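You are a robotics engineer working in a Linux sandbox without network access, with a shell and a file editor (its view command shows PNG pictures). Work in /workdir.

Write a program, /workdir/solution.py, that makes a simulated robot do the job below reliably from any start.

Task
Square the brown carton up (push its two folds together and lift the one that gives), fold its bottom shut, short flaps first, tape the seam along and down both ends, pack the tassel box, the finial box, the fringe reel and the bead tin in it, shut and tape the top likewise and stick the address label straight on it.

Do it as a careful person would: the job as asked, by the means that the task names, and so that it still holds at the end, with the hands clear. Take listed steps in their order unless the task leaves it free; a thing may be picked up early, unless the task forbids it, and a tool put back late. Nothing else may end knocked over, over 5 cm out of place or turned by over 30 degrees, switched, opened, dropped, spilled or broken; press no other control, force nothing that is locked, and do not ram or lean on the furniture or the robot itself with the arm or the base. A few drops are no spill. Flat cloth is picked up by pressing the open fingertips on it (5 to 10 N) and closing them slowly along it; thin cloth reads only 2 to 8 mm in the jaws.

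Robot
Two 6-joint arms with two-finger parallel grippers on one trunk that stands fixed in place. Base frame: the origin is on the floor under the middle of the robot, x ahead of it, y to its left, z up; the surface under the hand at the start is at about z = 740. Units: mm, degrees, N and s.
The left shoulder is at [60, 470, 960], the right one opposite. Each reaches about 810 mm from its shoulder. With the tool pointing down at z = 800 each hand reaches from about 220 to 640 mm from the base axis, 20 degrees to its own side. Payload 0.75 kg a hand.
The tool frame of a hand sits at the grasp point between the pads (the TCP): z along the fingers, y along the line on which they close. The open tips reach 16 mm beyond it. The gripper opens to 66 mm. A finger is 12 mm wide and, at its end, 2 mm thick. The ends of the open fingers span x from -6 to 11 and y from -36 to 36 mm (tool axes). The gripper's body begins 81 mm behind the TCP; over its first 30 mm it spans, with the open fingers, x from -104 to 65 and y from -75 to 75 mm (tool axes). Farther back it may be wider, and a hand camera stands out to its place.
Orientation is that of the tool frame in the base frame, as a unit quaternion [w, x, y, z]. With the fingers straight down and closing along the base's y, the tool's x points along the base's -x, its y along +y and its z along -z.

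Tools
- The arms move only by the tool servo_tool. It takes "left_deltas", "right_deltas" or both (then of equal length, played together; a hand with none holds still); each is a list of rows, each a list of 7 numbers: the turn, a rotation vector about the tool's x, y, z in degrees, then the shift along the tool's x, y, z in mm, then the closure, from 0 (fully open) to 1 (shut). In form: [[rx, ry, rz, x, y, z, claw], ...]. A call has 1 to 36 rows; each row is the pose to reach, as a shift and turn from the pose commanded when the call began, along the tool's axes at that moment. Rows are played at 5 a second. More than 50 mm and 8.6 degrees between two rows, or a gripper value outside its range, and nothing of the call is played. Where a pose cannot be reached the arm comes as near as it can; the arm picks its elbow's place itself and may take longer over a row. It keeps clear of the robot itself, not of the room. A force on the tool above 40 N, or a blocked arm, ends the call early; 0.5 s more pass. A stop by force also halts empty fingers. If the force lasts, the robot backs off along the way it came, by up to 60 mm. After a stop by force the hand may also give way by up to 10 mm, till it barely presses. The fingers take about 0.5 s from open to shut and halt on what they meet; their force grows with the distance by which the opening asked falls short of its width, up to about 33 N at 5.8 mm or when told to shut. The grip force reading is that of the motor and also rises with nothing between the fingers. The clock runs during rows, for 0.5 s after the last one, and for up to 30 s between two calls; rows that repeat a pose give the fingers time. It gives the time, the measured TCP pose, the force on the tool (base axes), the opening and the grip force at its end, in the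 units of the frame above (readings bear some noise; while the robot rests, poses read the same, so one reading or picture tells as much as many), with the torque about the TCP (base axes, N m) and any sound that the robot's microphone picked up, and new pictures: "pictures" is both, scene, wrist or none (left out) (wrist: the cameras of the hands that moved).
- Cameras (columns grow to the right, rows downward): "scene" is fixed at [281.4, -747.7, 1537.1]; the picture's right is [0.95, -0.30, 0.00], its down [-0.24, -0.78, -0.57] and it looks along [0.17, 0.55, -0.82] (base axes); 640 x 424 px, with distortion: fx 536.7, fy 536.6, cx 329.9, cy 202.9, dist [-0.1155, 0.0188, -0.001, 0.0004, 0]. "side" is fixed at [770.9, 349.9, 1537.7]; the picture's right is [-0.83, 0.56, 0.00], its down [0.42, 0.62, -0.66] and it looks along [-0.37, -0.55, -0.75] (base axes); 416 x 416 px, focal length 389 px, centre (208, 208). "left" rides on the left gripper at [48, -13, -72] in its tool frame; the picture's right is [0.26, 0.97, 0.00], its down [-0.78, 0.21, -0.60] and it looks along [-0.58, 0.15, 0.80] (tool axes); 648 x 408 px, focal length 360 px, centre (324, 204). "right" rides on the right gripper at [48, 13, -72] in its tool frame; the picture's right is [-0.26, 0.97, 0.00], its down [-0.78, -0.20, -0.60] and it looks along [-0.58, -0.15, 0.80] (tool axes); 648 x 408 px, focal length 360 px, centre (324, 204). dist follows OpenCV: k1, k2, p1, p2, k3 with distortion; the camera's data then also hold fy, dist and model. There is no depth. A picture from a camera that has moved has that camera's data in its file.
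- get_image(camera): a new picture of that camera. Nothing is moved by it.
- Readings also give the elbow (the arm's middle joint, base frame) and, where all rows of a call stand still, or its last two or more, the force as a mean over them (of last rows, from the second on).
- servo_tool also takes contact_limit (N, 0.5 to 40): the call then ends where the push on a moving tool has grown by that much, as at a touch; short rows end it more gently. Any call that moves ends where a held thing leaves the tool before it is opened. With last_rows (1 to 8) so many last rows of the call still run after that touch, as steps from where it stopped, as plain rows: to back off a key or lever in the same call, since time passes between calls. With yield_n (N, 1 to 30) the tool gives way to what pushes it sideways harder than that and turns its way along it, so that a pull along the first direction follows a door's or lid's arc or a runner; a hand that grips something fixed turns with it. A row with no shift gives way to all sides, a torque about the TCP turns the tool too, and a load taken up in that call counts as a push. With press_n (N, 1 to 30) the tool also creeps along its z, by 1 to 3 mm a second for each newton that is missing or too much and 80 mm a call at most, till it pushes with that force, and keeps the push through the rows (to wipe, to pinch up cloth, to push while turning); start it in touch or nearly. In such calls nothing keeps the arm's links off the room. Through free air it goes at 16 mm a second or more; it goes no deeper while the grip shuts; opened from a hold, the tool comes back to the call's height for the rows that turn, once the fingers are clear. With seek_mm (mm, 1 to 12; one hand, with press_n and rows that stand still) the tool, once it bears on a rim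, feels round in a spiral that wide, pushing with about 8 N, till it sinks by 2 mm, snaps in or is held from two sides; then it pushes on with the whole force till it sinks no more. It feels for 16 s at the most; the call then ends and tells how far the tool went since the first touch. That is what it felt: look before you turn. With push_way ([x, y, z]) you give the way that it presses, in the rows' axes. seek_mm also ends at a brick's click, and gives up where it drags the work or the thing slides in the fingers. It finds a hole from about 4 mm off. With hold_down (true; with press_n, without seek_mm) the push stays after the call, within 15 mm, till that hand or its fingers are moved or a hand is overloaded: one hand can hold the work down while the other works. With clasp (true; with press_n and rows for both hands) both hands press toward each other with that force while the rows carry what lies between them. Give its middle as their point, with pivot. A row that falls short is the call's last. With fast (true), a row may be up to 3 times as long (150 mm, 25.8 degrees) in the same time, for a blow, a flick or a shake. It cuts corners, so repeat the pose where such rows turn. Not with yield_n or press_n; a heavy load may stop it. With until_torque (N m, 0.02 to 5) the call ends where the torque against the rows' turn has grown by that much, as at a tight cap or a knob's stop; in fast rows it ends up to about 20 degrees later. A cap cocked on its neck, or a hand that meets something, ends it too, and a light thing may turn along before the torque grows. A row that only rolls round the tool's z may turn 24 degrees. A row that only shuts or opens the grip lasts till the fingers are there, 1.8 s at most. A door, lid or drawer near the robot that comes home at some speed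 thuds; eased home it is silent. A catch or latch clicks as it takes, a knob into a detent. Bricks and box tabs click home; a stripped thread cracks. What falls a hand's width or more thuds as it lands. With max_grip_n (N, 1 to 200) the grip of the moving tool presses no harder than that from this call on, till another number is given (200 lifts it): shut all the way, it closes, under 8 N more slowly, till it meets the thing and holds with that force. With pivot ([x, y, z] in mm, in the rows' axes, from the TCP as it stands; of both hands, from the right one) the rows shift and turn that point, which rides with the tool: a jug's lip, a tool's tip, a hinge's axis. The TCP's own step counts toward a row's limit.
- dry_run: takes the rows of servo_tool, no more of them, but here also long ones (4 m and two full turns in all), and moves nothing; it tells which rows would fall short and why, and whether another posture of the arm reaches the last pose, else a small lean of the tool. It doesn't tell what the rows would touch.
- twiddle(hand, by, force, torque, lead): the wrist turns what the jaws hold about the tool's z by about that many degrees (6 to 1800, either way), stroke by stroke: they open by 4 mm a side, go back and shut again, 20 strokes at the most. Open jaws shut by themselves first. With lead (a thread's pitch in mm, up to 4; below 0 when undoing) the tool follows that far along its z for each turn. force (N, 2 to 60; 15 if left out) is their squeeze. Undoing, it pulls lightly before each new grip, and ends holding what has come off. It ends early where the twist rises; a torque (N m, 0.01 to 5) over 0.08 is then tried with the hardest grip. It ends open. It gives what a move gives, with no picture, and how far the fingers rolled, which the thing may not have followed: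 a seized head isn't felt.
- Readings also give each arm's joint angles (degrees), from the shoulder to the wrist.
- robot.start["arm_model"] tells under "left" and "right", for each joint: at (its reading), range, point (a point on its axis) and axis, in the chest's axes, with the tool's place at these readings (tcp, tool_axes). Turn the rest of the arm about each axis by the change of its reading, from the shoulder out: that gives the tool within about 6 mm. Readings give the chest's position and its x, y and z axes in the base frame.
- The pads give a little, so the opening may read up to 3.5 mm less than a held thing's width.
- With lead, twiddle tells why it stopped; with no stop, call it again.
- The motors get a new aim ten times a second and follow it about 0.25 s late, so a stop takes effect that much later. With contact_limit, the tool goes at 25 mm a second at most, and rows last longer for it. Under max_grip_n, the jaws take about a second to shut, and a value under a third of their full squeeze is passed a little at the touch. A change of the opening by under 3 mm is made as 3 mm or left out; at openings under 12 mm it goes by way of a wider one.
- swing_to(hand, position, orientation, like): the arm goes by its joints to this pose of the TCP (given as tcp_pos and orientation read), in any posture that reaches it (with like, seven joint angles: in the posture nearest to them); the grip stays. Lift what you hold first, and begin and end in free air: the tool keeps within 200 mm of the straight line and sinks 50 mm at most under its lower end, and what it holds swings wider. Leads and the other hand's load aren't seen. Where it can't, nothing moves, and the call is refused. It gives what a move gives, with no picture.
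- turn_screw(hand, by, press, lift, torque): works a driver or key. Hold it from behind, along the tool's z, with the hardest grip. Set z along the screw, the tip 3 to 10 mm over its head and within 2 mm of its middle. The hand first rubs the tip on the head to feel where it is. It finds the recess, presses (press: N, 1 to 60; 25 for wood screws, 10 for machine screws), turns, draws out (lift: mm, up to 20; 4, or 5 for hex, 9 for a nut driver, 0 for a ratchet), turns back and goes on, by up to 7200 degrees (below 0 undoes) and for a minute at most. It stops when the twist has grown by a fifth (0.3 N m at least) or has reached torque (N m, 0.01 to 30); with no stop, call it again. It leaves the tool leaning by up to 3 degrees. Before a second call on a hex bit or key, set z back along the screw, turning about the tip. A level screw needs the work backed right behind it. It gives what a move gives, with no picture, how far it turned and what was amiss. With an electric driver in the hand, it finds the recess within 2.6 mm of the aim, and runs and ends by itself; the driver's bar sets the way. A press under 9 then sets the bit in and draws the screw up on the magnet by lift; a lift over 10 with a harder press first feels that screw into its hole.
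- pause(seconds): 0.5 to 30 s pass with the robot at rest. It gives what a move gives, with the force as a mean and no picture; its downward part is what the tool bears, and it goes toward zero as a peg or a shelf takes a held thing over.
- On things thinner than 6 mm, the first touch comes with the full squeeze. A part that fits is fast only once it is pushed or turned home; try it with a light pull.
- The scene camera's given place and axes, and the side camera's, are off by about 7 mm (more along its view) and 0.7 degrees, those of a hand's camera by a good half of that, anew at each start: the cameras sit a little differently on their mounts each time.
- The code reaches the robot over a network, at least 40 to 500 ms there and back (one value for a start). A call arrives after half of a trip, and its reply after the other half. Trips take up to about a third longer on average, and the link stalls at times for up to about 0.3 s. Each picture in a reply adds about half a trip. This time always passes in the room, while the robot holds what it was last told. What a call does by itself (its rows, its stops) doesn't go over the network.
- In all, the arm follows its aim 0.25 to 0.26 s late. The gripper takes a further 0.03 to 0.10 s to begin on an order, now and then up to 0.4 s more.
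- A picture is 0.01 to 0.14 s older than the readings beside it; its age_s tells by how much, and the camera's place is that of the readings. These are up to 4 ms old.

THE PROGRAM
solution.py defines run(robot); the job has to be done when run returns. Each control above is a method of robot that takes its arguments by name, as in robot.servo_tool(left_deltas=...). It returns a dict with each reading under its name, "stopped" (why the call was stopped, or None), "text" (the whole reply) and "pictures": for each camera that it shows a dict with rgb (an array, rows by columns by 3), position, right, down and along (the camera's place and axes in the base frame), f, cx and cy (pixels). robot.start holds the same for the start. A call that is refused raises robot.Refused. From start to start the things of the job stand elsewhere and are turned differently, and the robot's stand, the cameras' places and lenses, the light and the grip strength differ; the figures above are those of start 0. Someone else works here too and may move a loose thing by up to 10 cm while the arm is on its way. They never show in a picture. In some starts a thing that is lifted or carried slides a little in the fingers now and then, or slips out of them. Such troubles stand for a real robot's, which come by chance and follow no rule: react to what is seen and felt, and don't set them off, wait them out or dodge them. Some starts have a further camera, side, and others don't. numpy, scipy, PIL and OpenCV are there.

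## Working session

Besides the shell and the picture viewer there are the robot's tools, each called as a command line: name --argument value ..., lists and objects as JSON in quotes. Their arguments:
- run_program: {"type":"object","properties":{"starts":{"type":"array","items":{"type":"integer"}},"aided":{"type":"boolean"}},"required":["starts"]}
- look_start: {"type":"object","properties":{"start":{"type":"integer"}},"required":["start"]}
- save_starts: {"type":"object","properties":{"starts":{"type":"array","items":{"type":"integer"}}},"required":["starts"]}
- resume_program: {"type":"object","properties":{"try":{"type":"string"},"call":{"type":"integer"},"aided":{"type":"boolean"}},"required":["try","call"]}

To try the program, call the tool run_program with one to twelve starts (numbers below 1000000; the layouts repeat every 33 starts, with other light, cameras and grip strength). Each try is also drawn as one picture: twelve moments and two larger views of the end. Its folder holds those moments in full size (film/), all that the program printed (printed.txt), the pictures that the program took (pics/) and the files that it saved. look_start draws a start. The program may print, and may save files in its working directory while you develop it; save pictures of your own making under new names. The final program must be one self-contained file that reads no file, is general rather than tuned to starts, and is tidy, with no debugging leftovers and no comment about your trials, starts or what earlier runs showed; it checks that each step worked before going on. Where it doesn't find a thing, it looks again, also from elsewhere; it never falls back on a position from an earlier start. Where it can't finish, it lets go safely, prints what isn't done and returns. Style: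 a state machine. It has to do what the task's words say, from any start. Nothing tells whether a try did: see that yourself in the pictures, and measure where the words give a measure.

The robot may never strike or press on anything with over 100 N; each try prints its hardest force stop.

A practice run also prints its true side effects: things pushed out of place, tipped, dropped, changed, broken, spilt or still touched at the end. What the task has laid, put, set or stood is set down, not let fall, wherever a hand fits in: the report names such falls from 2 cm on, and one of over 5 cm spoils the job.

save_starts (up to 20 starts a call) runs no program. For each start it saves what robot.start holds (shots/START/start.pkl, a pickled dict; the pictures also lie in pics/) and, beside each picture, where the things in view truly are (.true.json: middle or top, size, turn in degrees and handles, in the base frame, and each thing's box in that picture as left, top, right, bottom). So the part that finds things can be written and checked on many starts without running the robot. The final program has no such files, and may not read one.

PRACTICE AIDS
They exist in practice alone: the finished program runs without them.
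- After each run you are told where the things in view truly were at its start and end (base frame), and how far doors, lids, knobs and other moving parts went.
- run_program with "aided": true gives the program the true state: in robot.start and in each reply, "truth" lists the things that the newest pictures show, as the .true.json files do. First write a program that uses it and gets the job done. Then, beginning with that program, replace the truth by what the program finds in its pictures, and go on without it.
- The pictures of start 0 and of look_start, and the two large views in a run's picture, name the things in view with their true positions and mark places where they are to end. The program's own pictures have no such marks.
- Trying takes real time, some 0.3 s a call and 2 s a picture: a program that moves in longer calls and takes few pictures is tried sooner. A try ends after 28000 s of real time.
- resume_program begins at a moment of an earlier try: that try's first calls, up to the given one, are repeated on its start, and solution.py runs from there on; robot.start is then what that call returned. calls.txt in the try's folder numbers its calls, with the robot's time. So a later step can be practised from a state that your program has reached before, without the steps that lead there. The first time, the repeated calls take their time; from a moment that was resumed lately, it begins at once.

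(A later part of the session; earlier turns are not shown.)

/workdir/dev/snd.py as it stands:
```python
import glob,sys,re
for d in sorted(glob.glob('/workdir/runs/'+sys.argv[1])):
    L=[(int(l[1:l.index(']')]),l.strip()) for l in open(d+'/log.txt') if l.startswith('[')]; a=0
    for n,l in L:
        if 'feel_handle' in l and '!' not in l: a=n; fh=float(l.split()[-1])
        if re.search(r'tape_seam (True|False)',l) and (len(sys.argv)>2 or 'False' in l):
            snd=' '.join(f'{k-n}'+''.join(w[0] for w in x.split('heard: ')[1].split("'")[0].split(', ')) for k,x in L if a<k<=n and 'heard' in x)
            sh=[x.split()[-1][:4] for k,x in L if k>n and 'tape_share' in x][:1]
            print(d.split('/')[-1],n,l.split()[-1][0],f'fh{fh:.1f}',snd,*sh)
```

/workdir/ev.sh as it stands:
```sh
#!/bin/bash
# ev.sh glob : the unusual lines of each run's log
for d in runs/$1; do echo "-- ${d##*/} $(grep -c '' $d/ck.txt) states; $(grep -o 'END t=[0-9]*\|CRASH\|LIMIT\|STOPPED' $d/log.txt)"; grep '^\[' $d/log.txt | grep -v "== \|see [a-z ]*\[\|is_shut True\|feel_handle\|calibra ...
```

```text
truly, at the start (base frame, mm): brown carton middle [362.0, -247.0, 742.0], turned -94.0 degrees; tassel box middle [318.0, 35.0, 755.0], turned -85.0 degrees; brown carton inside top [318.0, -245.0, 828.0], turned -94.0 degrees; finial box middle [367.0, 208.0, 757.0], turned 102.0 degrees; fringe reel middle [466.0, -31.0, 759.0], turned -88.0 degrees; bead tin middle [419.0, 108.0, 757.0], turned 124.0 degrees; address label middle [574.0, 25.0, 815.0], turned -71.0 degrees; brown carton back wall middle [352.0, -417.0, 752.0], turned to 178.0 degrees (shut 90.0, open 0.0); brown carton left wall middle [365.0, -212.0, 749.0], turned to 2.0 degrees (shut 90.0, open 0.0); brown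 carton back top flap middle [445.0, -423.0, 752.0], turned to 0.0 degrees (shut 90.0, open 0.0); brown carton front top flap middle [456.0, -253.0, 742.0], turned to 0.0 degrees (shut 90.0, open 0.0); brown carton left top flap middle [454.0, -218.0, 749.0], turned to 0.0 degrees (shut 90.0, open 0.0); brown carton right wall middle [349.0, -452.0, 745.0], turned to 2.0 degrees (shut 90.0, open 0.0); brown carton back bottom flap middle [258.0, -411.0, 752.0], turned to 0.0 degrees (shut 90.0, open 0.0); brown carton front bottom flap middle [269.0, -241.0, 742.0], turned to 0.0 degrees (shut 90.0, open 0.0); brown carton left bottom flap middle [275.0, -207.0, 749.0], turned to 0.0 degrees (shut 90.0, open 0.0)
truly, at the end (base frame, mm): brown carton middle [448.0, -147.0, 792.0], turned -49.0 degrees; tassel box middle [414.0, -182.0, 762.0], turned -50.0 degrees; brown carton inside top [383.0, -204.0, 748.0], turned -49.0 degrees; fringe reel middle [415.0, -174.0, 796.0], turned -91.0 degrees; bead tin middle [353.0, -229.0, 797.0], turned 119.0 degrees; address label middle [408.0, -172.0, 845.0], turned -139.0 degrees; brown carton right top flap middle [435.0, -261.0, 839.0], turned to 90.0 degrees (shut 90.0, open 0.0); brown carton back top flap middle [348.0, -230.0, 843.0], turned to 90.3 degrees (shut 90.0, open 0.0); brown carton right wall middle [462.0, -294.0, 792.0], turned to 91.3 degrees (shut 90.0, open 0.0); brown carton back wall middle [315.0, -259.0, 792.0], turned to 88.7 degrees (shut 90.0, open 0.0); brown carton front top flap middle [416.0, -175.0, 843.0], turned to 90.3 degrees (shut 90.0, open 0.0); red tape gun middle [552.0, -634.0, 769.0], turned -11.0 degrees; brown carton left top flap middle [329.0, -144.0, 838.0], turned to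 91.4 degrees (shut 90.0, open 0.0); brown carton back bottom flap middle [348.0, -230.0, 742.0], turned to 90.0 degrees (shut 90.0, open 0.0)
truly, parts that move: brown carton back wall turns from 90 (shut) to 0 (open) degrees: 178 at the start, 45 to 178 on the way, 88.7 at the end; brown carton left wall turns from 90 (shut) to 0 (open) degrees: 2 at the start, 2 to 135 on the way, 91.3 at the end; brown carton back top flap turns from 90 (shut) to 0 (open) degrees: 0 at the start, -4.1 to 90.3 on the way, 90.3 at the end; brown carton front top flap turns from 90 (shut) to 0 (open) degrees: 0 at the start, 0 to 90.3 on the way, 90.3 at the end; brown carton left top flap turns from 90 (shut) to 0 (open) degrees: 0 at the start, 0 to 167.9 on the way, 91.4 at the end; brown carton right wall turns from 90 (shut) to 0 (open) degrees: 2 at the start, 2 to 135 on the way, 91.3 at the end; brown carton back bottom flap turns from 90 (shut) to 0 (open) degrees: 0 at the start, 0 to 90.3 on the way, 90 at the end; brown carton front bottom flap turns from 90 (shut) to 0 (open) degrees: 0 at the start, 0 to 90.3 on the way, 90 at the end

start 177: the program ran to its end; ended at 830 s after 360 calls; force stops 0; side effects: none; picture: runs/094_start177/film.png
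truly, at the start (base frame, mm): brown carton middle [435.0, -215.0, 742.0], turned -90.0 degrees; tassel box middle [320.0, -10.0, 755.0], turned -2.0 degrees; brown carton inside top [390.0, -215.0, 828.0], turned -90.0 degrees; finial box middle [325.0, 75.0, 757.0], turned 3.0 degrees; fringe reel middle [303.0, 159.0, 759.0], turned -68.0 degrees; bead tin middle [405.0, 177.0, 757.0], turned 175.0 degrees; address label middle [540.0, 30.0, 815.0], turned -90.0 degrees; brown carton left bottom flap middle [345.0, -180.0, 749.0], turned to 0.0 degrees (shut 90.0, open 0.0); brown carton front bottom flap middle [341.0, -215.0, 742.0], turned to 0.0 degrees (shut 90.0, open 0.0); brown carton left wall middle [435.0, -180.0, 749.0], turned to 2.0 degrees (shut 90.0, open 0.0); brown carton back bottom flap middle [341.0, -385.0, 752.0], turned to 0.0 degrees (shut 90.0, open 0.0); brown carton left top flap middle [525.0, -180.0, 749.0], turned to 0.0 degrees (shut 90.0, open 0.0); brown carton front top flap middle [529.0, -215.0, 742.0], turned to 0.0 degrees (shut 90.0, open 0.0); brown carton back wall middle [435.0, -385.0, 752.0], turned to 178.0 degrees (shut 90.0, open 0.0); brown carton right bottom flap middle [345.0, -420.0, 745.0], turned to -0.0 degrees (shut 90.0, open 0.0); brown carton right wall middle [435.0, -420.0, 745.0], turned to 2.0 degrees (shut 90.0, open 0.0)
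truly, at the end (base frame, mm): brown carton middle [449.0, -95.0, 792.0], turned -43.0 degrees; tassel box middle [420.0, -128.0, 762.0], turned -51.0 degrees; brown carton inside top [390.0, -158.0, 748.0], turned -43.0 degrees; finial box middle [362.0, -185.0, 764.0], turned -46.0 degrees; fringe reel middle [423.0, -118.0, 796.0], turned -66.0 degrees; bead tin middle [366.0, -181.0, 799.0], turned 176.0 degrees; address label middle [407.0, -120.0, 845.0], turned -132.0 degrees; brown carton right top flap middle [446.0, -210.0, 839.0], turned to 90.0 degrees (shut 90.0, open 0.0); brown carton back top flap middle [357.0, -187.0, 843.0], turned to 90.3 degrees (shut 90.0, open 0.0); brown carton back wall middle [327.0, -219.0, 792.0], turned to 88.8 degrees (shut 90.0, open 0.0); brown carton right wall middle [477.0, -240.0, 792.0], turned to 91.2 degrees (shut 90.0, open 0.0); red tape gun middle [462.0, -637.0, 769.0], turned 4.0 degrees; brown carton front top flap middle [419.0, -126.0, 843.0], turned to 90.3 degrees (shut 90.0, open 0.0); brown carton right bottom flap middle [446.0, -210.0, 745.0], turned to 89.7 degrees (shut 90.0, open 0.0); brown carton left top flap middle [330.0, -104.0, 838.0], turned to 91.1 degrees (shut 90.0, open 0.0); brown carton back bottom flap middle [357.0, -187.0, 742.0], turned to 90.0 degrees (shut 90.0, open 0.0)
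truly, parts that move: brown carton left bottom flap turns from 90 (shut) to 0 (open) degrees: 0 at the start, 0 to 167.2 on the way, 89.7 at the end; brown carton front bottom flap turns from 90 (shut) to 0 (open) degrees: 0 at the start, 0 to 90.3 on the way, 90 at the end; brown carton left wall turns from 90 (shut) to 0 (open) degrees: 2 at the start, 2 to 135 on the way, 91.2 at the end; brown carton back bottom flap turns from 90 (shut) to 0 (open) degrees: 0 at the start, 0 to 90.3 on the way, 90 at the end; brown carton left top flap turns from 90 (shut) to 0 (open) degrees: 0 at the start, 0 to 167.4 on the way, 91.1 at the end; brown carton front top flap turns from 90 (shut) to 0 (open) degrees: 0 at the start, 0 to 90.3 on the way, 90.3 at the end; brown carton back wall turns from 90 (shut) to 0 (open) degrees: 178 at the start, 45 to 178 on the way, 88.8 at the end; brown carton right bottom flap turns from 90 (shut) to 0 (open) degrees: -0 at the start, -0 to 159.3 on the way, 89.7 at the end

start 178: the program ran to its end; ended at 882 s after 371 calls; force stops 0; side effects: none; picture: runs/094_start178/film.png
truly, at the start (base frame, mm): brown carton middle [443.0, -169.0, 742.0], turned -89.0 degrees; tassel box middle [393.0, 243.0, 755.0], turned -72.0 degrees; brown carton inside top [398.0, -169.0, 828.0], turned -89.0 degrees; finial box middle [361.0, 32.0, 757.0], turned -76.0 degrees; fringe reel middle [445.0, 4.0, 759.0], turned -127.0 degrees; bead tin middle [447.0, 101.0, 757.0], turned -93.0 degrees; address label middle [576.0, 50.0, 815.0], turned -71.0 degrees; brown carton front bottom flap middle [349.0, -170.0, 742.0], turned to 0.0 degrees (shut 90.0, open 0.0); brown carton left bottom flap middle [352.0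, -135.0, 749.0], turned to 0.0 degrees (shut 90.0, open 0.0); brown carton back bottom flap middle [351.0, -340.0, 752.0], turned to 0.0 degrees (shut 90.0, open 0.0); brown carton left wall middle [442.0, -134.0, 749.0], turned to 2.0 degrees (shut 90.0, open 0.0); brown carton back wall middle [444.0, -339.0, 752.0], turned to 178.0 degrees (shut 90.0, open 0.0); brown carton right bottom flap middle [355.0, -375.0, 745.0], turned to -0.0 degrees (shut 90.0, open 0.0); label feeder middle [601.0, 58.0, 777.0], turned -71.0 degrees; brown carton right wall middle [445.0, -374.0, 745.0], turned to 2.0 degrees (shut 90.0, open 0.0); brown carton front top flap middle [536.0, -168.0, 742.0], turned to 0.0 degrees (shut 90.0, open 0.0)
truly, at the end (base frame, mm): brown carton middle [446.0, -142.0, 792.0], turned -49.0 degrees; tassel box middle [413.0, -170.0, 762.0], turned -46.0 degrees; brown carton inside top [380.0, -199.0, 748.0], turned -49.0 degrees; finial box middle [348.0, -225.0, 763.0], turned -49.0 degrees; fringe reel middle [415.0, -168.0, 796.0], turned -121.0 degrees; bead tin middle [350.0, -222.0, 797.0], turned -82.0 degrees; address label middle [402.0, -162.0, 845.0], turned -138.0 degrees; brown carton right top flap middle [431.0, -256.0, 839.0], turned to 90.0 degrees (shut 90.0, open 0.0); brown carton back top flap middle [344.0, -224.0, 843.0], turned to 90.2 degrees (shut 90.0, open 0.0); brown carton right wall middle [459.0, -289.0, 792.0], turned to 91.4 degrees (shut 90.0, open 0.0); brown carton back wall middle [312.0, -253.0, 792.0], turned to 88.6 degrees (shut 90.0, open 0.0); red tape gun middle [532.0, -611.0, 769.0], turned 22.0 degrees; brown carton front top flap middle [413.0, -170.0, 843.0], turned to 90.3 degrees (shut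 90.0, open 0.0); brown carton right bottom flap middle [431.0, -256.0, 745.0], turned to 89.7 degrees (shut 90.0, open 0.0); brown carton left top flap middle [326.0, -139.0, 838.0], turned to 91.2 degrees (shut 90.0, open 0.0); brown carton back bottom flap middle [344.0, -224.0, 742.0], turned to 90.0 degrees (shut 90.0, open 0.0)
truly, parts that move: brown carton front bottom flap turns from 90 (shut) to 0 (open) degrees: 0 at the start, 0 to 90.3 on the way, 90 at the end; brown carton left bottom flap turns from 90 (shut) to 0 (open) degrees: 0 at the start, 0 to 167.4 on the way, 89.7 at the end; brown carton back bottom flap turns from 90 (shut) to 0 (open) degrees: 0 at the start, 0 to 90.3 on the way, 90 at the end; brown carton left wall turns from 90 (shut) to 0 (open) degrees: 2 at the start, 2 to 135 on the way, 91.4 at the end; brown carton back wall turns from 90 (shut) to 0 (open) degrees: 178 at the start, 45 to 178 on the way, 88.6 at the end; brown carton right bottom flap turns from 90 (shut) to 0 (open) degrees: -0 at the start, -0 to 159.3 on the way, 89.7 at the end; brown carton right wall turns from 90 (shut) to 0 (open) degrees: 2 at the start, 2 to 135 on the way, 91.4 at the end; brown carton front top flap turns from 90 (shut) to 0 (open) degrees: 0 at the start, 0 to 90.3 on the way, 90.3 at the end

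start 179: the program ran to its end; ended at 1151 s after 471 calls; force stops 0; side effects: none; picture: runs/094_start179/film.png
truly, at the start (base frame, mm): brown carton middle [402.0, -228.0, 742.0], turned -81.0 degrees; tassel box middle [303.0, -23.0, 755.0], turned -83.0 degrees; brown carton inside top [358.0, -236.0, 828.0], turned -81.0 degrees; finial box middle [299.0, 90.0, 757.0], turned -127.0 degrees; fringe reel middle [419.0, -32.0, 759.0], turned 16.0 degrees; bead tin middle [392.0, 109.0, 757.0], turned -77.0 degrees; address label middle [541.0, 40.0, 815.0], turned -122.0 degrees; brown carton back wall middle [430.0, -396.0, 752.0], turned to 178.0 degrees (shut 90.0, open 0.0); brown carton back bottom flap middle [337.0, -411.0, 752.0], turned to 0.0 degrees (shut 90.0, open 0.0); brown carton left wall middle [396.0, -194.0, 749.0], turned to 2.0 degrees (shut 90.0, open 0.0); brown carton front bottom flap middle [310.0, -244.0, 742.0], turned to 0.0 degrees (shut 90.0, open 0.0); brown carton right wall middle [436.0, -431.0, 745.0], turned to 2.0 degrees (shut 90.0, open 0.0); brown carton left bottom flap middle [308.0, -208.0, 749.0], turned to 0.0 degrees (shut 90.0, open 0.0); brown carton back top flap middle [522.0, -381.0, 752.0], turned to 0.0 degrees (shut 90.0, open 0.0); brown carton right bottom flap middle [347.0, -445.0, 745.0], turned to -0.0 degrees (shut 90.0, open 0.0); brown carton front top flap middle [495.0, -213.0, 742.0], turned to 0.0 degrees (shut 90.0, open 0.0)
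truly, at the end (base frame, mm): brown carton middle [456.0, -100.0, 792.0], turned -45.0 degrees; tassel box middle [422.0, -138.0, 762.0], turned -46.0 degrees; brown carton inside top [394.0, -162.0, 748.0], turned -45.0 degrees; finial box middle [365.0, -191.0, 763.0], turned -43.0 degrees; fringe reel middle [424.0, -130.0, 796.0], turned 32.0 degrees; bead tin middle [364.0, -186.0, 797.0], turned -78.0 degrees; address label middle [415.0, -124.0, 845.0], turned -134.0 degrees; brown carton right top flap middle [449.0, -215.0, 839.0], turned to 90.0 degrees (shut 90.0, open 0.0); brown carton back top flap middle [360.0, -190.0, 843.0], turned to 90.3 degrees (shut 90.0, open 0.0); red tape gun middle [491.0, -588.0, 769.0], turned 28.0 degrees; brown carton back wall middle [330.0, -220.0, 792.0], turned to 88.6 degrees (shut 90.0, open 0.0); brown carton right wall middle [479.0, -246.0, 792.0], turned to 91.4 degrees (shut 90.0, open 0.0); brown carton front top flap middle [425.0, -131.0, 843.0], turned to 90.3 degrees (shut 90.0, open 0.0); brown carton left top flap middle [336.0, -105.0, 838.0], turned to 91.7 degrees (shut 90.0, open 0.0); brown carton back bottom flap middle [360.0, -190.0, 742.0], turned to 90.0 degrees (shut 90.0, open 0.0)
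truly, parts that move: brown carton back wall turns from 90 (shut) to 0 (open) degrees: 178 at the start, 45 to 178 on the way, 88.6 at the end; brown carton back bottom flap turns from 90 (shut) to 0 (open) degrees: 0 at the start, 0 to 90.3 on the way, 90 at the end; brown carton left wall turns from 90 (shut) to 0 (open) degrees: 2 at the start, 2 to 135 on the way, 91.4 at the end; brown carton front bottom flap turns from 90 (shut) to 0 (open) degrees: 0 at the start, 0 to 90.3 on the way, 90 at the end; brown carton right wall turns from 90 (shut) to 0 (open) degrees: 2 at the start, 2 to 135 on the way, 91.4 at the end; brown carton left bottom flap turns from 90 (shut) to 0 (open) degrees: 0 at the start, 0 to 167.7 on the way, 89.7 at the end; brown carton back top flap turns from 90 (shut) to 0 (open) degrees: 0 at the start, -3.2 to 90.3 on the way, 90.3 at the end; brown carton right bottom flap turns from 90 (shut) to 0 (open) degrees: -0 at the start, -0 to 158.9 on the way, 89.7 at the end

start 180: the program ran to its end; ended at 908 s after 386 calls; force stops 0; side effects: none; picture: runs/094_start180/film.png
truly, at the start (base frame, mm): brown carton middle [516.0, -202.0, 742.0], turned -85.0 degrees; tassel box middle [286.0, 12.0, 755.0], turned 88.0 degrees; brown carton inside top [472.0, -206.0, 828.0], turned -85.0 degrees; finial box middle [379.0, 65.0, 757.0], turned 19.0 degrees; fringe reel middle [445.0, -22.0, 759.0], turned -8.0 degrees; bead tin middle [445.0, 197.0, 757.0], turned -27.0 degrees; address label middle [573.0, 31.0, 815.0], turned -83.0 degrees; brown carton back bottom flap middle [437.0, -380.0, 752.0], turned to 0.0 degrees (shut 90.0, open 0.0); brown carton front bottom flap middle [423.0,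 -210.0, 742.0], turned to 0.0 degrees (shut 90.0, open 0.0); brown carton right bottom flap middle [444.0, -414.0, 745.0], turned to -0.0 degrees (shut 90.0, open 0.0); brown carton back wall middle [531.0, -372.0, 752.0], turned to 178.0 degrees (shut 90.0, open 0.0); brown carton left bottom flap middle [424.0, -175.0, 749.0], turned to 0.0 degrees (shut 90.0, open 0.0); brown carton right wall middle [533.0, -407.0, 745.0], turned to 2.0 degrees (shut 90.0, open 0.0); brown carton left wall middle [513.0, -167.0, 749.0], turned to 2.0 degrees (shut 90.0, open 0.0); brown carton back top flap middle [624.0, -364.0, 752.0], turned to 0.0 degrees (shut 90.0, open 0.0); brown carton right top flap middle [623.0, -399.0, 745.0], turned to -0.0 degrees (shut 90.0, open 0.0)
truly, at the end (base frame, mm): brown carton middle [450.0, -98.0, 792.0], turned -46.0 degrees; tassel box middle [416.0, -127.0, 762.0], turned 128.0 degrees; brown carton inside top [387.0, -158.0, 748.0], turned -46.0 degrees; finial box middle [360.0, -183.0, 763.0], turned -47.0 degrees; fringe reel middle [422.0, -126.0, 796.0], turned -56.0 degrees; bead tin middle [357.0, -183.0, 797.0], turned -50.0 degrees; address label middle [405.0, -122.0, 845.0], turned -136.0 degrees; brown carton right top flap middle [441.0, -213.0, 839.0], turned to 90.0 degrees (shut 90.0, open 0.0); brown carton back top flap middle [353.0, -186.0, 843.0], turned to 90.3 degrees (shut 90.0, open 0.0); brown carton right wall middle [470.0, -245.0, 792.0], turned to 91.1 degrees (shut 90.0, open 0.0); brown carton back wall middle [322.0, -215.0, 792.0], turned to 88.9 degrees (shut 90.0, open 0.0); brown carton front top flap middle [419.0, -128.0, 843.0], turned to 90.3 degrees (shut 90.0, open 0.0); red tape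 gun middle [509.0, -642.0, 769.0], turned 9.0 degrees; brown carton right bottom flap middle [441.0, -213.0, 745.0], turned to 89.7 degrees (shut 90.0, open 0.0); brown carton left top flap middle [331.0, -100.0, 838.0], turned to 91.1 degrees (shut 90.0, open 0.0); brown carton back bottom flap middle [353.0, -186.0, 742.0], turned to 90.0 degrees (shut 90.0, open 0.0)
truly, parts that move: brown carton back bottom flap turns from 90 (shut) to 0 (open) degrees: 0 at the start, 0 to 90.3 on the way, 90 at the end; brown carton front bottom flap turns from 90 (shut) to 0 (open) degrees: 0 at the start, 0 to 90.3 on the way, 90 at the end; brown carton right bottom flap turns from 90 (shut) to 0 (open) degrees: -0 at the start, -0 to 158.9 on the way, 89.7 at the end; brown carton back wall turns from 90 (shut) to 0 (open) degrees: 178 at the start, 45 to 178 on the way, 88.9 at the end; brown carton left bottom flap turns from 90 (shut) to 0 (open) degrees: 0 at the start, 0 to 167.3 on the way, 89.7 at the end; brown carton right wall turns from 90 (shut) to 0 (open) degrees: 2 at the start, 2 to 135 on the way, 91.1 at the end; brown carton left wall turns from 90 (shut) to 0 (open) degrees: 2 at the start, 2 to 135 on the way, 91.1 at the end; brown carton back top flap turns from 90 (shut) to 0 (open) degrees: 0 at the start, -4.1 to 90.3 on the way, 90.3 at the end

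start 181: the program ran to its end; ended at 951 s after 432 calls; force stops 0; side effects: none; picture: runs/094_start181/film.png
truly, at the start (base frame, mm): brown carton middle [361.0, -197.0, 742.0], turned -76.0 degrees; tassel box middle [317.0, 7.0, 755.0], turned 57.0 degrees; brown carton inside top [318.0, -208.0, 828.0], turned -76.0 degrees; finial box middle [318.0, 140.0, 757.0], turned -17.0 degrees; fringe reel middle [426.0, 39.0, 759.0], turned -143.0 degrees; bead tin middle [419.0, 237.0, 757.0], turned -19.0 degrees; address label middle [559.0, 98.0, 815.0], turned -79.0 degrees; brown carton back wall middle [402.0, -362.0, 752.0], turned to 178.0 degrees (shut 90.0, open 0.0); brown carton back top flap middle [493.0, -339.0, 752.0], turned to 0.0 degrees (shut 90.0, open 0.0); label feeder middle [584.0, 103.0, 777.0], turned -79.0 degrees; brown carton front top flap middle [452.0, -174.0, 742.0], turned to 0.0 degrees (shut 90.0, open 0.0); brown carton left wall middle [353.0, -163.0, 749.0], turned to 2.0 degrees (shut 90.0, open 0.0); brown carton left top flap middle [440.0, -141.0, 749.0], turned to 0.0 degrees (shut 90.0, open 0.0); brown carton back bottom flap middle [311.0, -384.0, 752.0], turned to 0.0 degrees (shut 90.0, open 0.0); brown carton front bottom flap middle [270.0, -220.0, 742.0], turned to 0.0 degrees (shut 90.0, open 0.0); brown carton left bottom flap middle [266.0, -185.0, 749.0], turned to 0.0 degrees (shut 90.0, open 0.0)
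truly, at the end (base frame, mm): brown carton middle [454.0, -102.0, 792.0], turned -46.0 degrees; tassel box middle [423.0, -133.0, 762.0], turned 132.0 degrees; brown carton inside top [391.0, -163.0, 748.0], turned -46.0 degrees; finial box middle [362.0, -189.0, 763.0], turned -46.0 degrees; bead tin middle [360.0, -185.0, 797.0], turned -20.0 degrees; address label middle [411.0, -125.0, 845.0], turned -135.0 degrees; brown carton right top flap middle [445.0, -217.0, 839.0], turned to 90.0 degrees (shut 90.0, open 0.0); brown carton back top flap middle [357.0, -190.0, 843.0], turned to 90.3 degrees (shut 90.0, open 0.0); brown carton back wall middle [326.0, -220.0, 792.0], turned to 88.8 degrees (shut 90.0, open 0.0); brown carton right wall middle [475.0, -249.0, 792.0], turned to 91.2 degrees (shut 90.0, open 0.0); red tape gun middle [508.0, -590.0, 769.0], turned 8.0 degrees; brown carton front top flap middle [423.0, -132.0, 843.0], turned to 90.3 degrees (shut 90.0, open 0.0); brown carton left top flap middle [335.0, -105.0, 838.0], turned to 91.4 degrees (shut 90.0, open 0.0); brown carton back bottom flap middle [357.0, -190.0, 742.0], turned to 90.0 degrees (shut 90.0, open 0.0); label feeder middle [584.0, 103.0, 777.0], turned -79.0 degrees
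truly, parts that move: brown carton back wall turns from 90 (shut) to 0 (open) degrees: 178 at the start, 45 to 178 on the way, 88.8 at the end; brown carton back top flap turns from 90 (shut) to 0 (open) degrees: 0 at the start, -4.3 to 90.3 on the way, 90.3 at the end; brown carton front top flap turns from 90 (shut) to 0 (open) degrees: 0 at the start, 0 to 90.3 on the way, 90.3 at the end; brown carton left wall turns from 90 (shut) to 0 (open) degrees: 2 at the start, 2 to 135 on the way, 91.2 at the end; brown carton left top flap turns from 90 (shut) to 0 (open) degrees: 0 at the start, 0 to 167.5 on the way, 91.4 at the end; brown carton back bottom flap turns from 90 (shut) to 0 (open) degrees: 0 at the start, 0 to 90.3 on the way, 90 at the end; brown carton front bottom flap turns from 90 (shut) to 0 (open) degrees: 0 at the start, 0 to 90.3 on the way, 90 at the end; brown carton left bottom flap turns from 90 (shut) to 0 (open) degrees: 0 at the start, 0 to 167.7 on the way, 89.7 at the end

start 182: the program ran to its end; ended at 806 s after 331 calls; force stops 0; side effects: none; picture: runs/094_start182/film.png
truly, at the start (base frame, mm): brown carton middle [425.0, -108.0, 742.0], turned -88.0 degrees; tassel box middle [306.0, 80.0, 755.0], turned -57.0 degrees; brown carton inside top [381.0, -110.0, 828.0], turned -88.0 degrees; finial box middle [469.0, 182.0, 757.0], turned -80.0 degrees; fringe reel middle [482.0, 82.0, 759.0], turned 108.0 degrees; bead tin middle [311.0, 283.0, 757.0], turned -62.0 degrees; address label middle [579.0, 127.0, 815.0], turned -79.0 degrees; brown carton left bottom flap middle [334.0, -76.0, 749.0], turned to 0.0 degrees (shut 90.0, open 0.0); brown carton front bottom flap middle [332.0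, -112.0, 742.0], turned to 0.0 degrees (shut 90.0, open 0.0); brown carton left wall middle [424.0, -73.0, 749.0], turned to 2.0 degrees (shut 90.0, open 0.0); brown carton back bottom flap middle [338.0, -281.0, 752.0], turned to 0.0 degrees (shut 90.0, open 0.0); brown carton back wall middle [432.0, -278.0, 752.0], turned to 178.0 degrees (shut 90.0, open 0.0); brown carton left top flap middle [514.0, -69.0, 749.0], turned to 0.0 degrees (shut 90.0, open 0.0); brown carton front top flap middle [519.0, -104.0, 742.0], turned to 0.0 degrees (shut 90.0, open 0.0); brown carton back top flap middle [526.0, -274.0, 752.0], turned to 0.0 degrees (shut 90.0, open 0.0); label feeder middle [605.0, 132.0, 777.0], turned -79.0 degrees
truly, at the end (base frame, mm): brown carton middle [456.0, -95.0, 792.0], turned -43.0 degrees; tassel box middle [431.0, -122.0, 762.0], turned -41.0 degrees; brown carton inside top [397.0, -158.0, 748.0], turned -43.0 degrees; finial box middle [370.0, -185.0, 763.0], turned -46.0 degrees; fringe reel middle [429.0, -122.0, 796.0], turned 86.0 degrees; bead tin middle [369.0, -187.0, 797.0], turned -119.0 degrees; address label middle [414.0, -120.0, 845.0], turned -133.0 degrees; brown carton right top flap middle [454.0, -210.0, 839.0], turned to 90.0 degrees (shut 90.0, open 0.0); brown carton back top flap middle [364.0, -187.0, 843.0], turned to 90.3 degrees (shut 90.0, open 0.0); brown carton back wall middle [335.0, -219.0, 792.0], turned to 88.7 degrees (shut 90.0, open 0.0); brown carton right wall middle [484.0, -240.0, 792.0], turned to 91.3 degrees (shut 90.0, open 0.0); red tape gun middle [534.0, -539.0, 769.0], turned -17.0 degrees; brown carton front top flap middle [427.0, -126.0, 843.0], turned to 90.3 degrees (shut 90.0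, open 0.0); brown carton left top flap middle [337.0, -104.0, 838.0], turned to 91.4 degrees (shut 90.0, open 0.0); brown carton back bottom flap middle [364.0, -187.0, 742.0], turned to 90.0 degrees (shut 90.0, open 0.0); label feeder middle [605.0, 132.0, 777.0], turned -79.0 degrees
truly, parts that move: brown carton left bottom flap turns from 90 (shut) to 0 (open) degrees: 0 at the start, 0 to 167.5 on the way, 89.7 at the end; brown carton front bottom flap turns from 90 (shut) to 0 (open) degrees: 0 at the start, 0 to 90.3 on the way, 90 at the end; brown carton left wall turns from 90 (shut) to 0 (open) degrees: 2 at the start, 2 to 135 on the way, 91.3 at the end; brown carton back bottom flap turns from 90 (shut) to 0 (open) degrees: 0 at the start, 0 to 90.3 on the way, 90 at the end; brown carton back wall turns from 90 (shut) to 0 (open) degrees: 178 at the start, 45 to 178 on the way, 88.7 at the end; brown carton left top flap turns from 90 (shut) to 0 (open) degrees: 0 at the start, 0 to 167.2 on the way, 91.4 at the end; brown carton front top flap turns from 90 (shut) to 0 (open) degrees: 0 at the start, -0.2 to 90.3 on the way, 90.3 at the end; brown carton back top flap turns from 90 (shut) to 0 (open) degrees: 0 at the start, -3.3 to 90.3 on the way, 90.3 at the end

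start 183: the program ran to its end; ended at 961 s after 413 calls; force stops 0; side effects: none; picture: runs/094_start183/film.png
truly, at the start (base frame, mm): brown carton middle [435.0, -115.0, 742.0], turned -90.0 degrees; tassel box middle [305.0, 103.0, 755.0], turned 165.0 degrees; brown carton inside top [390.0, -115.0, 828.0], turned -90.0 degrees; finial box middle [437.0, 223.0, 757.0], turned -154.0 degrees; fringe reel middle [431.0, 52.0, 759.0], turned 13.0 degrees; bead tin middle [343.0, 252.0, 757.0], turned -142.0 degrees; address label middle [540.0, 130.0, 815.0], turned -90.0 degrees; brown carton left bottom flap middle [345.0, -80.0, 749.0], turned to 0.0 degrees (shut 90.0, open 0.0); brown carton front bottom flap middle [341.0, -115.0, 742.0], turned to 0.0 degrees (shut 90.0, open 0.0); brown carton left wall middle [435.0, -80.0, 749.0], turned to 2.0 degrees (shut 90.0, open 0.0); brown carton back bottom flap middle [341.0, -285.0, 752.0], turned to 0.0 degrees (shut 90.0, open 0.0); label feeder middle [566.0, 130.0, 777.0], turned -90.0 degrees; brown carton back wall middle [435.0, -285.0, 752.0], turned to 178.0 degrees (shut 90.0, open 0.0); brown carton left top flap middle [525.0, -80.0, 749.0], turned to 0.0 degrees (shut 90.0, open 0.0); brown carton right bottom flap middle [345.0, -320.0, 745.0], turned to -0.0 degrees (shut 90.0, open 0.0); brown carton front top flap middle [529.0, -115.0, 742.0], turned to 0.0 degrees (shut 90.0, open 0.0)
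truly, at the end (base frame, mm): brown carton middle [454.0, -95.0, 792.0], turned -44.0 degrees; tassel box middle [431.0, -126.0, 762.0], turned 133.0 degrees; brown carton inside top [394.0, -157.0, 748.0], turned -44.0 degrees; finial box middle [367.0, -184.0, 763.0], turned 137.0 degrees; fringe reel middle [426.0, -128.0, 796.0], turned 32.0 degrees; bead tin middle [362.0, -186.0, 797.0], turned -112.0 degrees; address label middle [415.0, -121.0, 845.0], turned -134.0 degrees; red tape gun middle [466.0, -534.0, 769.0], turned 5.0 degrees; brown carton right top flap middle [450.0, -210.0, 839.0], turned to 90.2 degrees (shut 90.0, open 0.0); brown carton back top flap middle [361.0, -186.0, 843.0], turned to 90.3 degrees (shut 90.0, open 0.0); brown carton back wall middle [331.0, -217.0, 792.0], turned to 88.9 degrees (shut 90.0, open 0.0); brown carton right wall middle [480.0, -241.0, 792.0], turned to 91.1 degrees (shut 90.0, open 0.0); brown carton front top flap middle [424.0, -126.0, 843.0], turned to 90.3 degrees (shut 90.0, open 0.0); label feeder middle [566.0, 130.0, 777.0], turned -90.0 degrees; brown carton left top flap middle [335.0, -102.0, 838.0], turned to 91.4 degrees (shut 90.0, open 0.0); brown carton back bottom flap middle [361.0, -186.0, 742.0], turned to 90.0 degrees (shut 90.0, open 0.0)
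truly, parts that move: brown carton left bottom flap turns from 90 (shut) to 0 (open) degrees: 0 at the start, 0 to 167.4 on the way, 89.7 at the end; brown carton front bottom flap turns from 90 (shut) to 0 (open) degrees: 0 at the start, 0 to 90.3 on the way, 90 at the end; brown carton left wall turns from 90 (shut) to 0 (open) degrees: 2 at the start, 2 to 135 on the way, 91.1 at the end; brown carton back bottom flap turns from 90 (shut) to 0 (open) degrees: 0 at the start, 0 to 90.3 on the way, 90 at the end; brown carton back wall turns from 90 (shut) to 0 (open) degrees: 178 at the start, 45 to 178 on the way, 88.9 at the end; brown carton left top flap turns from 90 (shut) to 0 (open) degrees: 0 at the start, 0 to 167.7 on the way, 91.4 at the end; brown carton right bottom flap turns from 90 (shut) to 0 (open) degrees: -0 at the start, -0 to 158.8 on the way, 89.7 at the end; brown carton front top flap turns from 90 (shut) to 0 (open) degrees: 0 at the start, 0 to 90.3 on the way, 90.3 at the end

start 184: the program ran to its end; ended at 977 s after 383 calls; force stops 0; side effects: none; picture: runs/094_start184/film.png
truly, at the start (base frame, mm): brown carton middle [414.0, -144.0, 742.0], turned -70.0 degrees; tassel box middle [308.0, 151.0, 755.0], turned 73.0 degrees; brown carton inside top [372.0, -159.0, 828.0], turned -70.0 degrees; finial box middle [297.0, 273.0, 757.0], turned 95.0 degrees; fringe reel middle [405.0, 111.0, 759.0], turned 97.0 degrees; bead tin middle [457.0, 207.0, 757.0], turned -106.0 degrees; address label middle [568.0, 132.0, 815.0], turned -108.0 degrees; brown carton left bottom flap middle [318.0, -141.0, 749.0], turned to 0.0 degrees (shut 90.0, open 0.0); label feeder middle [593.0, 124.0, 777.0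], turned -108.0 degrees; brown carton left wall middle [402.0, -111.0, 749.0], turned to 2.0 degrees (shut 90.0, open 0.0); brown carton front bottom flap middle [326.0, -176.0, 742.0], turned to 0.0 degrees (shut 90.0, open 0.0); brown carton left top flap middle [487.0, -80.0, 749.0], turned to 0.0 degrees (shut 90.0, open 0.0); brown carton front top flap middle [503.0, -112.0, 742.0], turned to 0.0 degrees (shut 90.0, open 0.0); brown carton back bottom flap middle [384.0, -335.0, 752.0], turned to 0.0 degrees (shut 90.0, open 0.0); brown carton back wall middle [472.0, -303.0, 752.0], turned to 178.0 degrees (shut 90.0, open 0.0)
truly, at the end (base frame, mm): brown carton middle [441.0, -105.0, 792.0], turned -50.0 degrees; brown carton inside top [375.0, -162.0, 748.0], turned -50.0 degrees; finial box middle [344.0, -183.0, 764.0], turned 128.0 degrees; fringe reel middle [408.0, -126.0, 796.0], turned 139.0 degrees; bead tin middle [348.0, -183.0, 799.0], turned -126.0 degrees; address label middle [394.0, -125.0, 845.0], turned -139.0 degrees; red tape gun middle [442.0, -535.0, 769.0], turned 3.0 degrees; brown carton right top flap middle [426.0, -219.0, 839.0], turned to 90.2 degrees (shut 90.0, open 0.0); brown carton back top flap middle [339.0, -187.0, 843.0], turned to 90.3 degrees (shut 90.0, open 0.0); brown carton right wall middle [453.0, -253.0, 792.0], turned to 91.4 degrees (shut 90.0, open 0.0); brown carton back wall middle [306.0, -215.0, 792.0], turned to 88.6 degrees (shut 90.0, open 0.0); brown carton front top flap middle [408.0, -133.0, 843.0], turned to 90.3 degrees (shut 90.0, open 0.0); brown carton left top flap middle [322.0, -101.0, 838.0], turned to 91.7 degrees (shut 90.0, open 0.0); brown carton back bottom flap middle [339.0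, -187.0, 742.0], turned to 90.0 degrees (shut 90.0, open 0.0); label feeder middle [593.0, 124.0, 777.0], turned -108.0 degrees
truly, parts that move: brown carton left bottom flap turns from 90 (shut) to 0 (open) degrees: 0 at the start, 0 to 167.4 on the way, 89.7 at the end; brown carton left wall turns from 90 (shut) to 0 (open) degrees: 2 at the start, 2 to 135 on the way, 91.4 at the end; brown carton front bottom flap turns from 90 (shut) to 0 (open) degrees: 0 at the start, -0.9 to 90.3 on the way, 90 at the end; brown carton left top flap turns from 90 (shut) to 0 (open) degrees: 0 at the start, 0 to 166.9 on the way, 91.7 at the end; brown carton front top flap turns from 90 (shut) to 0 (open) degrees: 0 at the start, 0 to 90.3 on the way, 90.3 at the end; brown carton back bottom flap turns from 90 (shut) to 0 (open) degrees: 0 at the start, -0.8 to 90.3 on the way, 90 at the end; brown carton back wall turns from 90 (shut) to 0 (open) degrees: 178 at the start, 45 to 178 on the way, 88.6 at the end; brown carton back top flap turns from 90 (shut) to 0 (open) degrees: 0 at the start, -4 to 90.4 on the way, 90.3 at the end
```

```bash
cd /workdir; ./ev.sh '094_*' | grep -v "see carton NOT FOUND"; grep -h "job is done\|Not done" runs/094_*/log.txt | cut -d' ' -f2- | sort | uniq -c; python3 dev/snd.py '09[234]_*'
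```

```text
-- 094_start173 34 states; END t=908
-- 094_start174 42 states; END t=1034
[337]     tape_seam False
[349]     tape_share 0.4827586206896552
-- 094_start175 38 states; END t=910
[26]    see finial box NOT FOUND off None  cpu1.1 
-- 094_start176 40 states; END t=1006
[307]    ! ['take_gun'] ['stopped in row 7 (right hand): the held thing left the tool; the commanded pose is now the measured one']
[307] tape: the right hand has lost what it held
[319]    see tape gun NOT FOUND off None  cpu0.7 
[348]     is_shut False
-- 094_start177 36 states; END t=830
-- 094_start178 38 states; END t=881
-- 094_start179 41 states; END t=1150
[169]     tape_seam False
[222]     tape_seam False
[275]     tape_seam False
-- 094_start180 39 states; END t=908
-- 094_start181 39 states; END t=951
[147]    ! ['take_gun'] ['stopped in row 7 (right hand): the held thing left the tool; the commanded pose is now the measured one']
[147] tape: the right hand has lost what it held
[183]     is_shut False
-- 094_start182 32 states; END t=806
-- 094_start183 38 states; END t=961
[134]    ! ['take_gun'] ['stopped in row 5 (right hand): the held thing left the tool; the commanded pose is now the measured one']
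[134] tape: the right hand has lost what it held
[166]     is_shut False
-- 094_start184 33 states; END t=977
[139]     tape_seam False
     12 The job is done.
092_start152 309 F fh-2.1 -13r -11sr -10r -8rrrr -6rrr -4r -2r -1sr 0s 1.0
092_start153 147 F fh-3.4 -11r -8rrrr -6rrr -4r -2r 0s 1.0
092_start159 148 F fh-2.1 -12r -11r -10r -8rrr -6rrr -4r -3r 0s 1.0
093_start170 331 F fh-3.6 -13r -12sr -10r -8rsr -6sr 0s 0.41
094_start174 337 F fh-2.5 -13r -12sr -11r -8rs -6rr -3r 0s 0.48
094_start179 169 F fh-1.2 -11r -8rrrr -6rrr -4r -2r 0s 1.0
094_start179 222 F fh-1.4 -10r -8rrrr -6rrr -4r -2r 0s 1.0
094_start179 275 F fh-1.3 -12r -11r -8rrrr -6sr 0s 1.0
094_start184 139 F fh5.6 -11r -10r -8rrrr -6rrr -4r -2rr 0s 1.0
```

```bash
cd /workdir && ls && wc -l src/*.py && cat final.sh mk.sh
```

```text
__pycache__
dev
dry.py
dryall.sh
ev.sh
final.sh
lg.sh
lib
mk.sh
mont.py
mv.py
pic.py
pics
runs
sh.sh
shots
solution.py
src
st.sh
start0
truth.py
v
zoom.py
   158 src/10_geometry.py
   417 src/20_arms.py
   311 src/30_seeing.py
    90 src/35_things.py
    95 src/38_survey.py
    74 src/39_scene.py
   270 src/40_carton.py
   189 src/50_tape.py
   147 src/60_goods.py
    79 src/70_label.py
   143 src/80_places.py
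   437 src/85_job.py
  2410 total
#!/bin/bash
# final.sh : solution.py = the sources alone
cd /workdir; python3 - <<'P'
import glob
open('solution.py','w').write('\n\n\n'.join(open(f).read().strip('\n') for f in sorted(glob.glob('src/[1-8]*.py')))+'\n')
P
python3 -m py_compile solution.py
#!/bin/bash
# mk.sh ['python line' | file].. : solution.py = sources + dev wrapper + extras
cd /workdir; (for f in src/[1-8]*.py dev/dev.py; do cat $f; echo; echo; done; for x in "$@"; do if [ -f "$x" ]; then cat "$x"; else echo "$x"; fi; done) > solution.py; python3 -m py_compile solution.py
```

```bash
cd /workdir && cat dev/fin.py && ls runs | tail -30 && python3 dev/fin.py f094a 094_start173 094_start174 094_start175 094_start176 && python3 dev/fin.py f094b 094_start177 094_start178 094_start179 094_start180 && python3 dev/fin.py f094c 094_start181 094_start182 094_start183 094_start184
```

```text
# fin.py OUT RUN.. : of a sources-only try, the last tape checks of bottom and top (left view, end view) and the last look at the label
import sys,glob,os,cv2,numpy as np
rows=[]
for run in sys.argv[2:]:
    P=sorted((int(os.path.basename(p)[:3]),os.path.basename(p)[4:-4],p) for p in glob.glob(f'/workdir/runs/{run}/pics/*.png') if not os.path.basename(p).startswith('000'))
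    T=[(P[i],P[i+2]) for i in range(len(P)-3) if P[i][0]>120 and [p[1] for p in P[i:i+4]]==['left','right','right','left'] and P[i+1][0]==P[i][0]+1 and P[i+2][0]-P[i+1][0]<=5]
    print(run,[t[0][0] for t in T])
    ims=[]
    for p in (*T[0],*T[-1],P[-2]):
        im=cv2.imread(p[2])[20:340,150:500]; im=cv2.resize(im,(306,280),interpolation=cv2.INTER_AREA); cv2.putText(im,f'{run[9:]}:{p[0]}',(4,14),0,.5,(255,255,0),1); ims.append(im)
    rows.append(np.hstack(ims))
cv2.imwrite(f'/workdir/v/{sys.argv[1]}.png',np.vstack(rows))
092_start157
092_start158
092_start159
092_start160
093_start161
093_start162
093_start163
093_start164
093_start165
093_start166
093_start167
093_start168
093_start169
093_start170
093_start171
093_start172
094_start173
094_start174
094_start175
094_start176
094_start177
094_start178
094_start179
094_start180
094_start181
094_start182
094_start183
094_start184
solution_076.py
solution_086.py
094_start173 [208, 376]
094_start174 [228, 449]
094_start175 [245, 409]
094_start176 [209, 458]
094_start177 [209, 376]
094_start178 [214, 379]
094_start179 [331, 493]
094_start180 [238, 403]
094_start181 [290, 451]
094_start182 [177, 344]
094_start183 [270, 435]
094_start184 [239, 400]
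```

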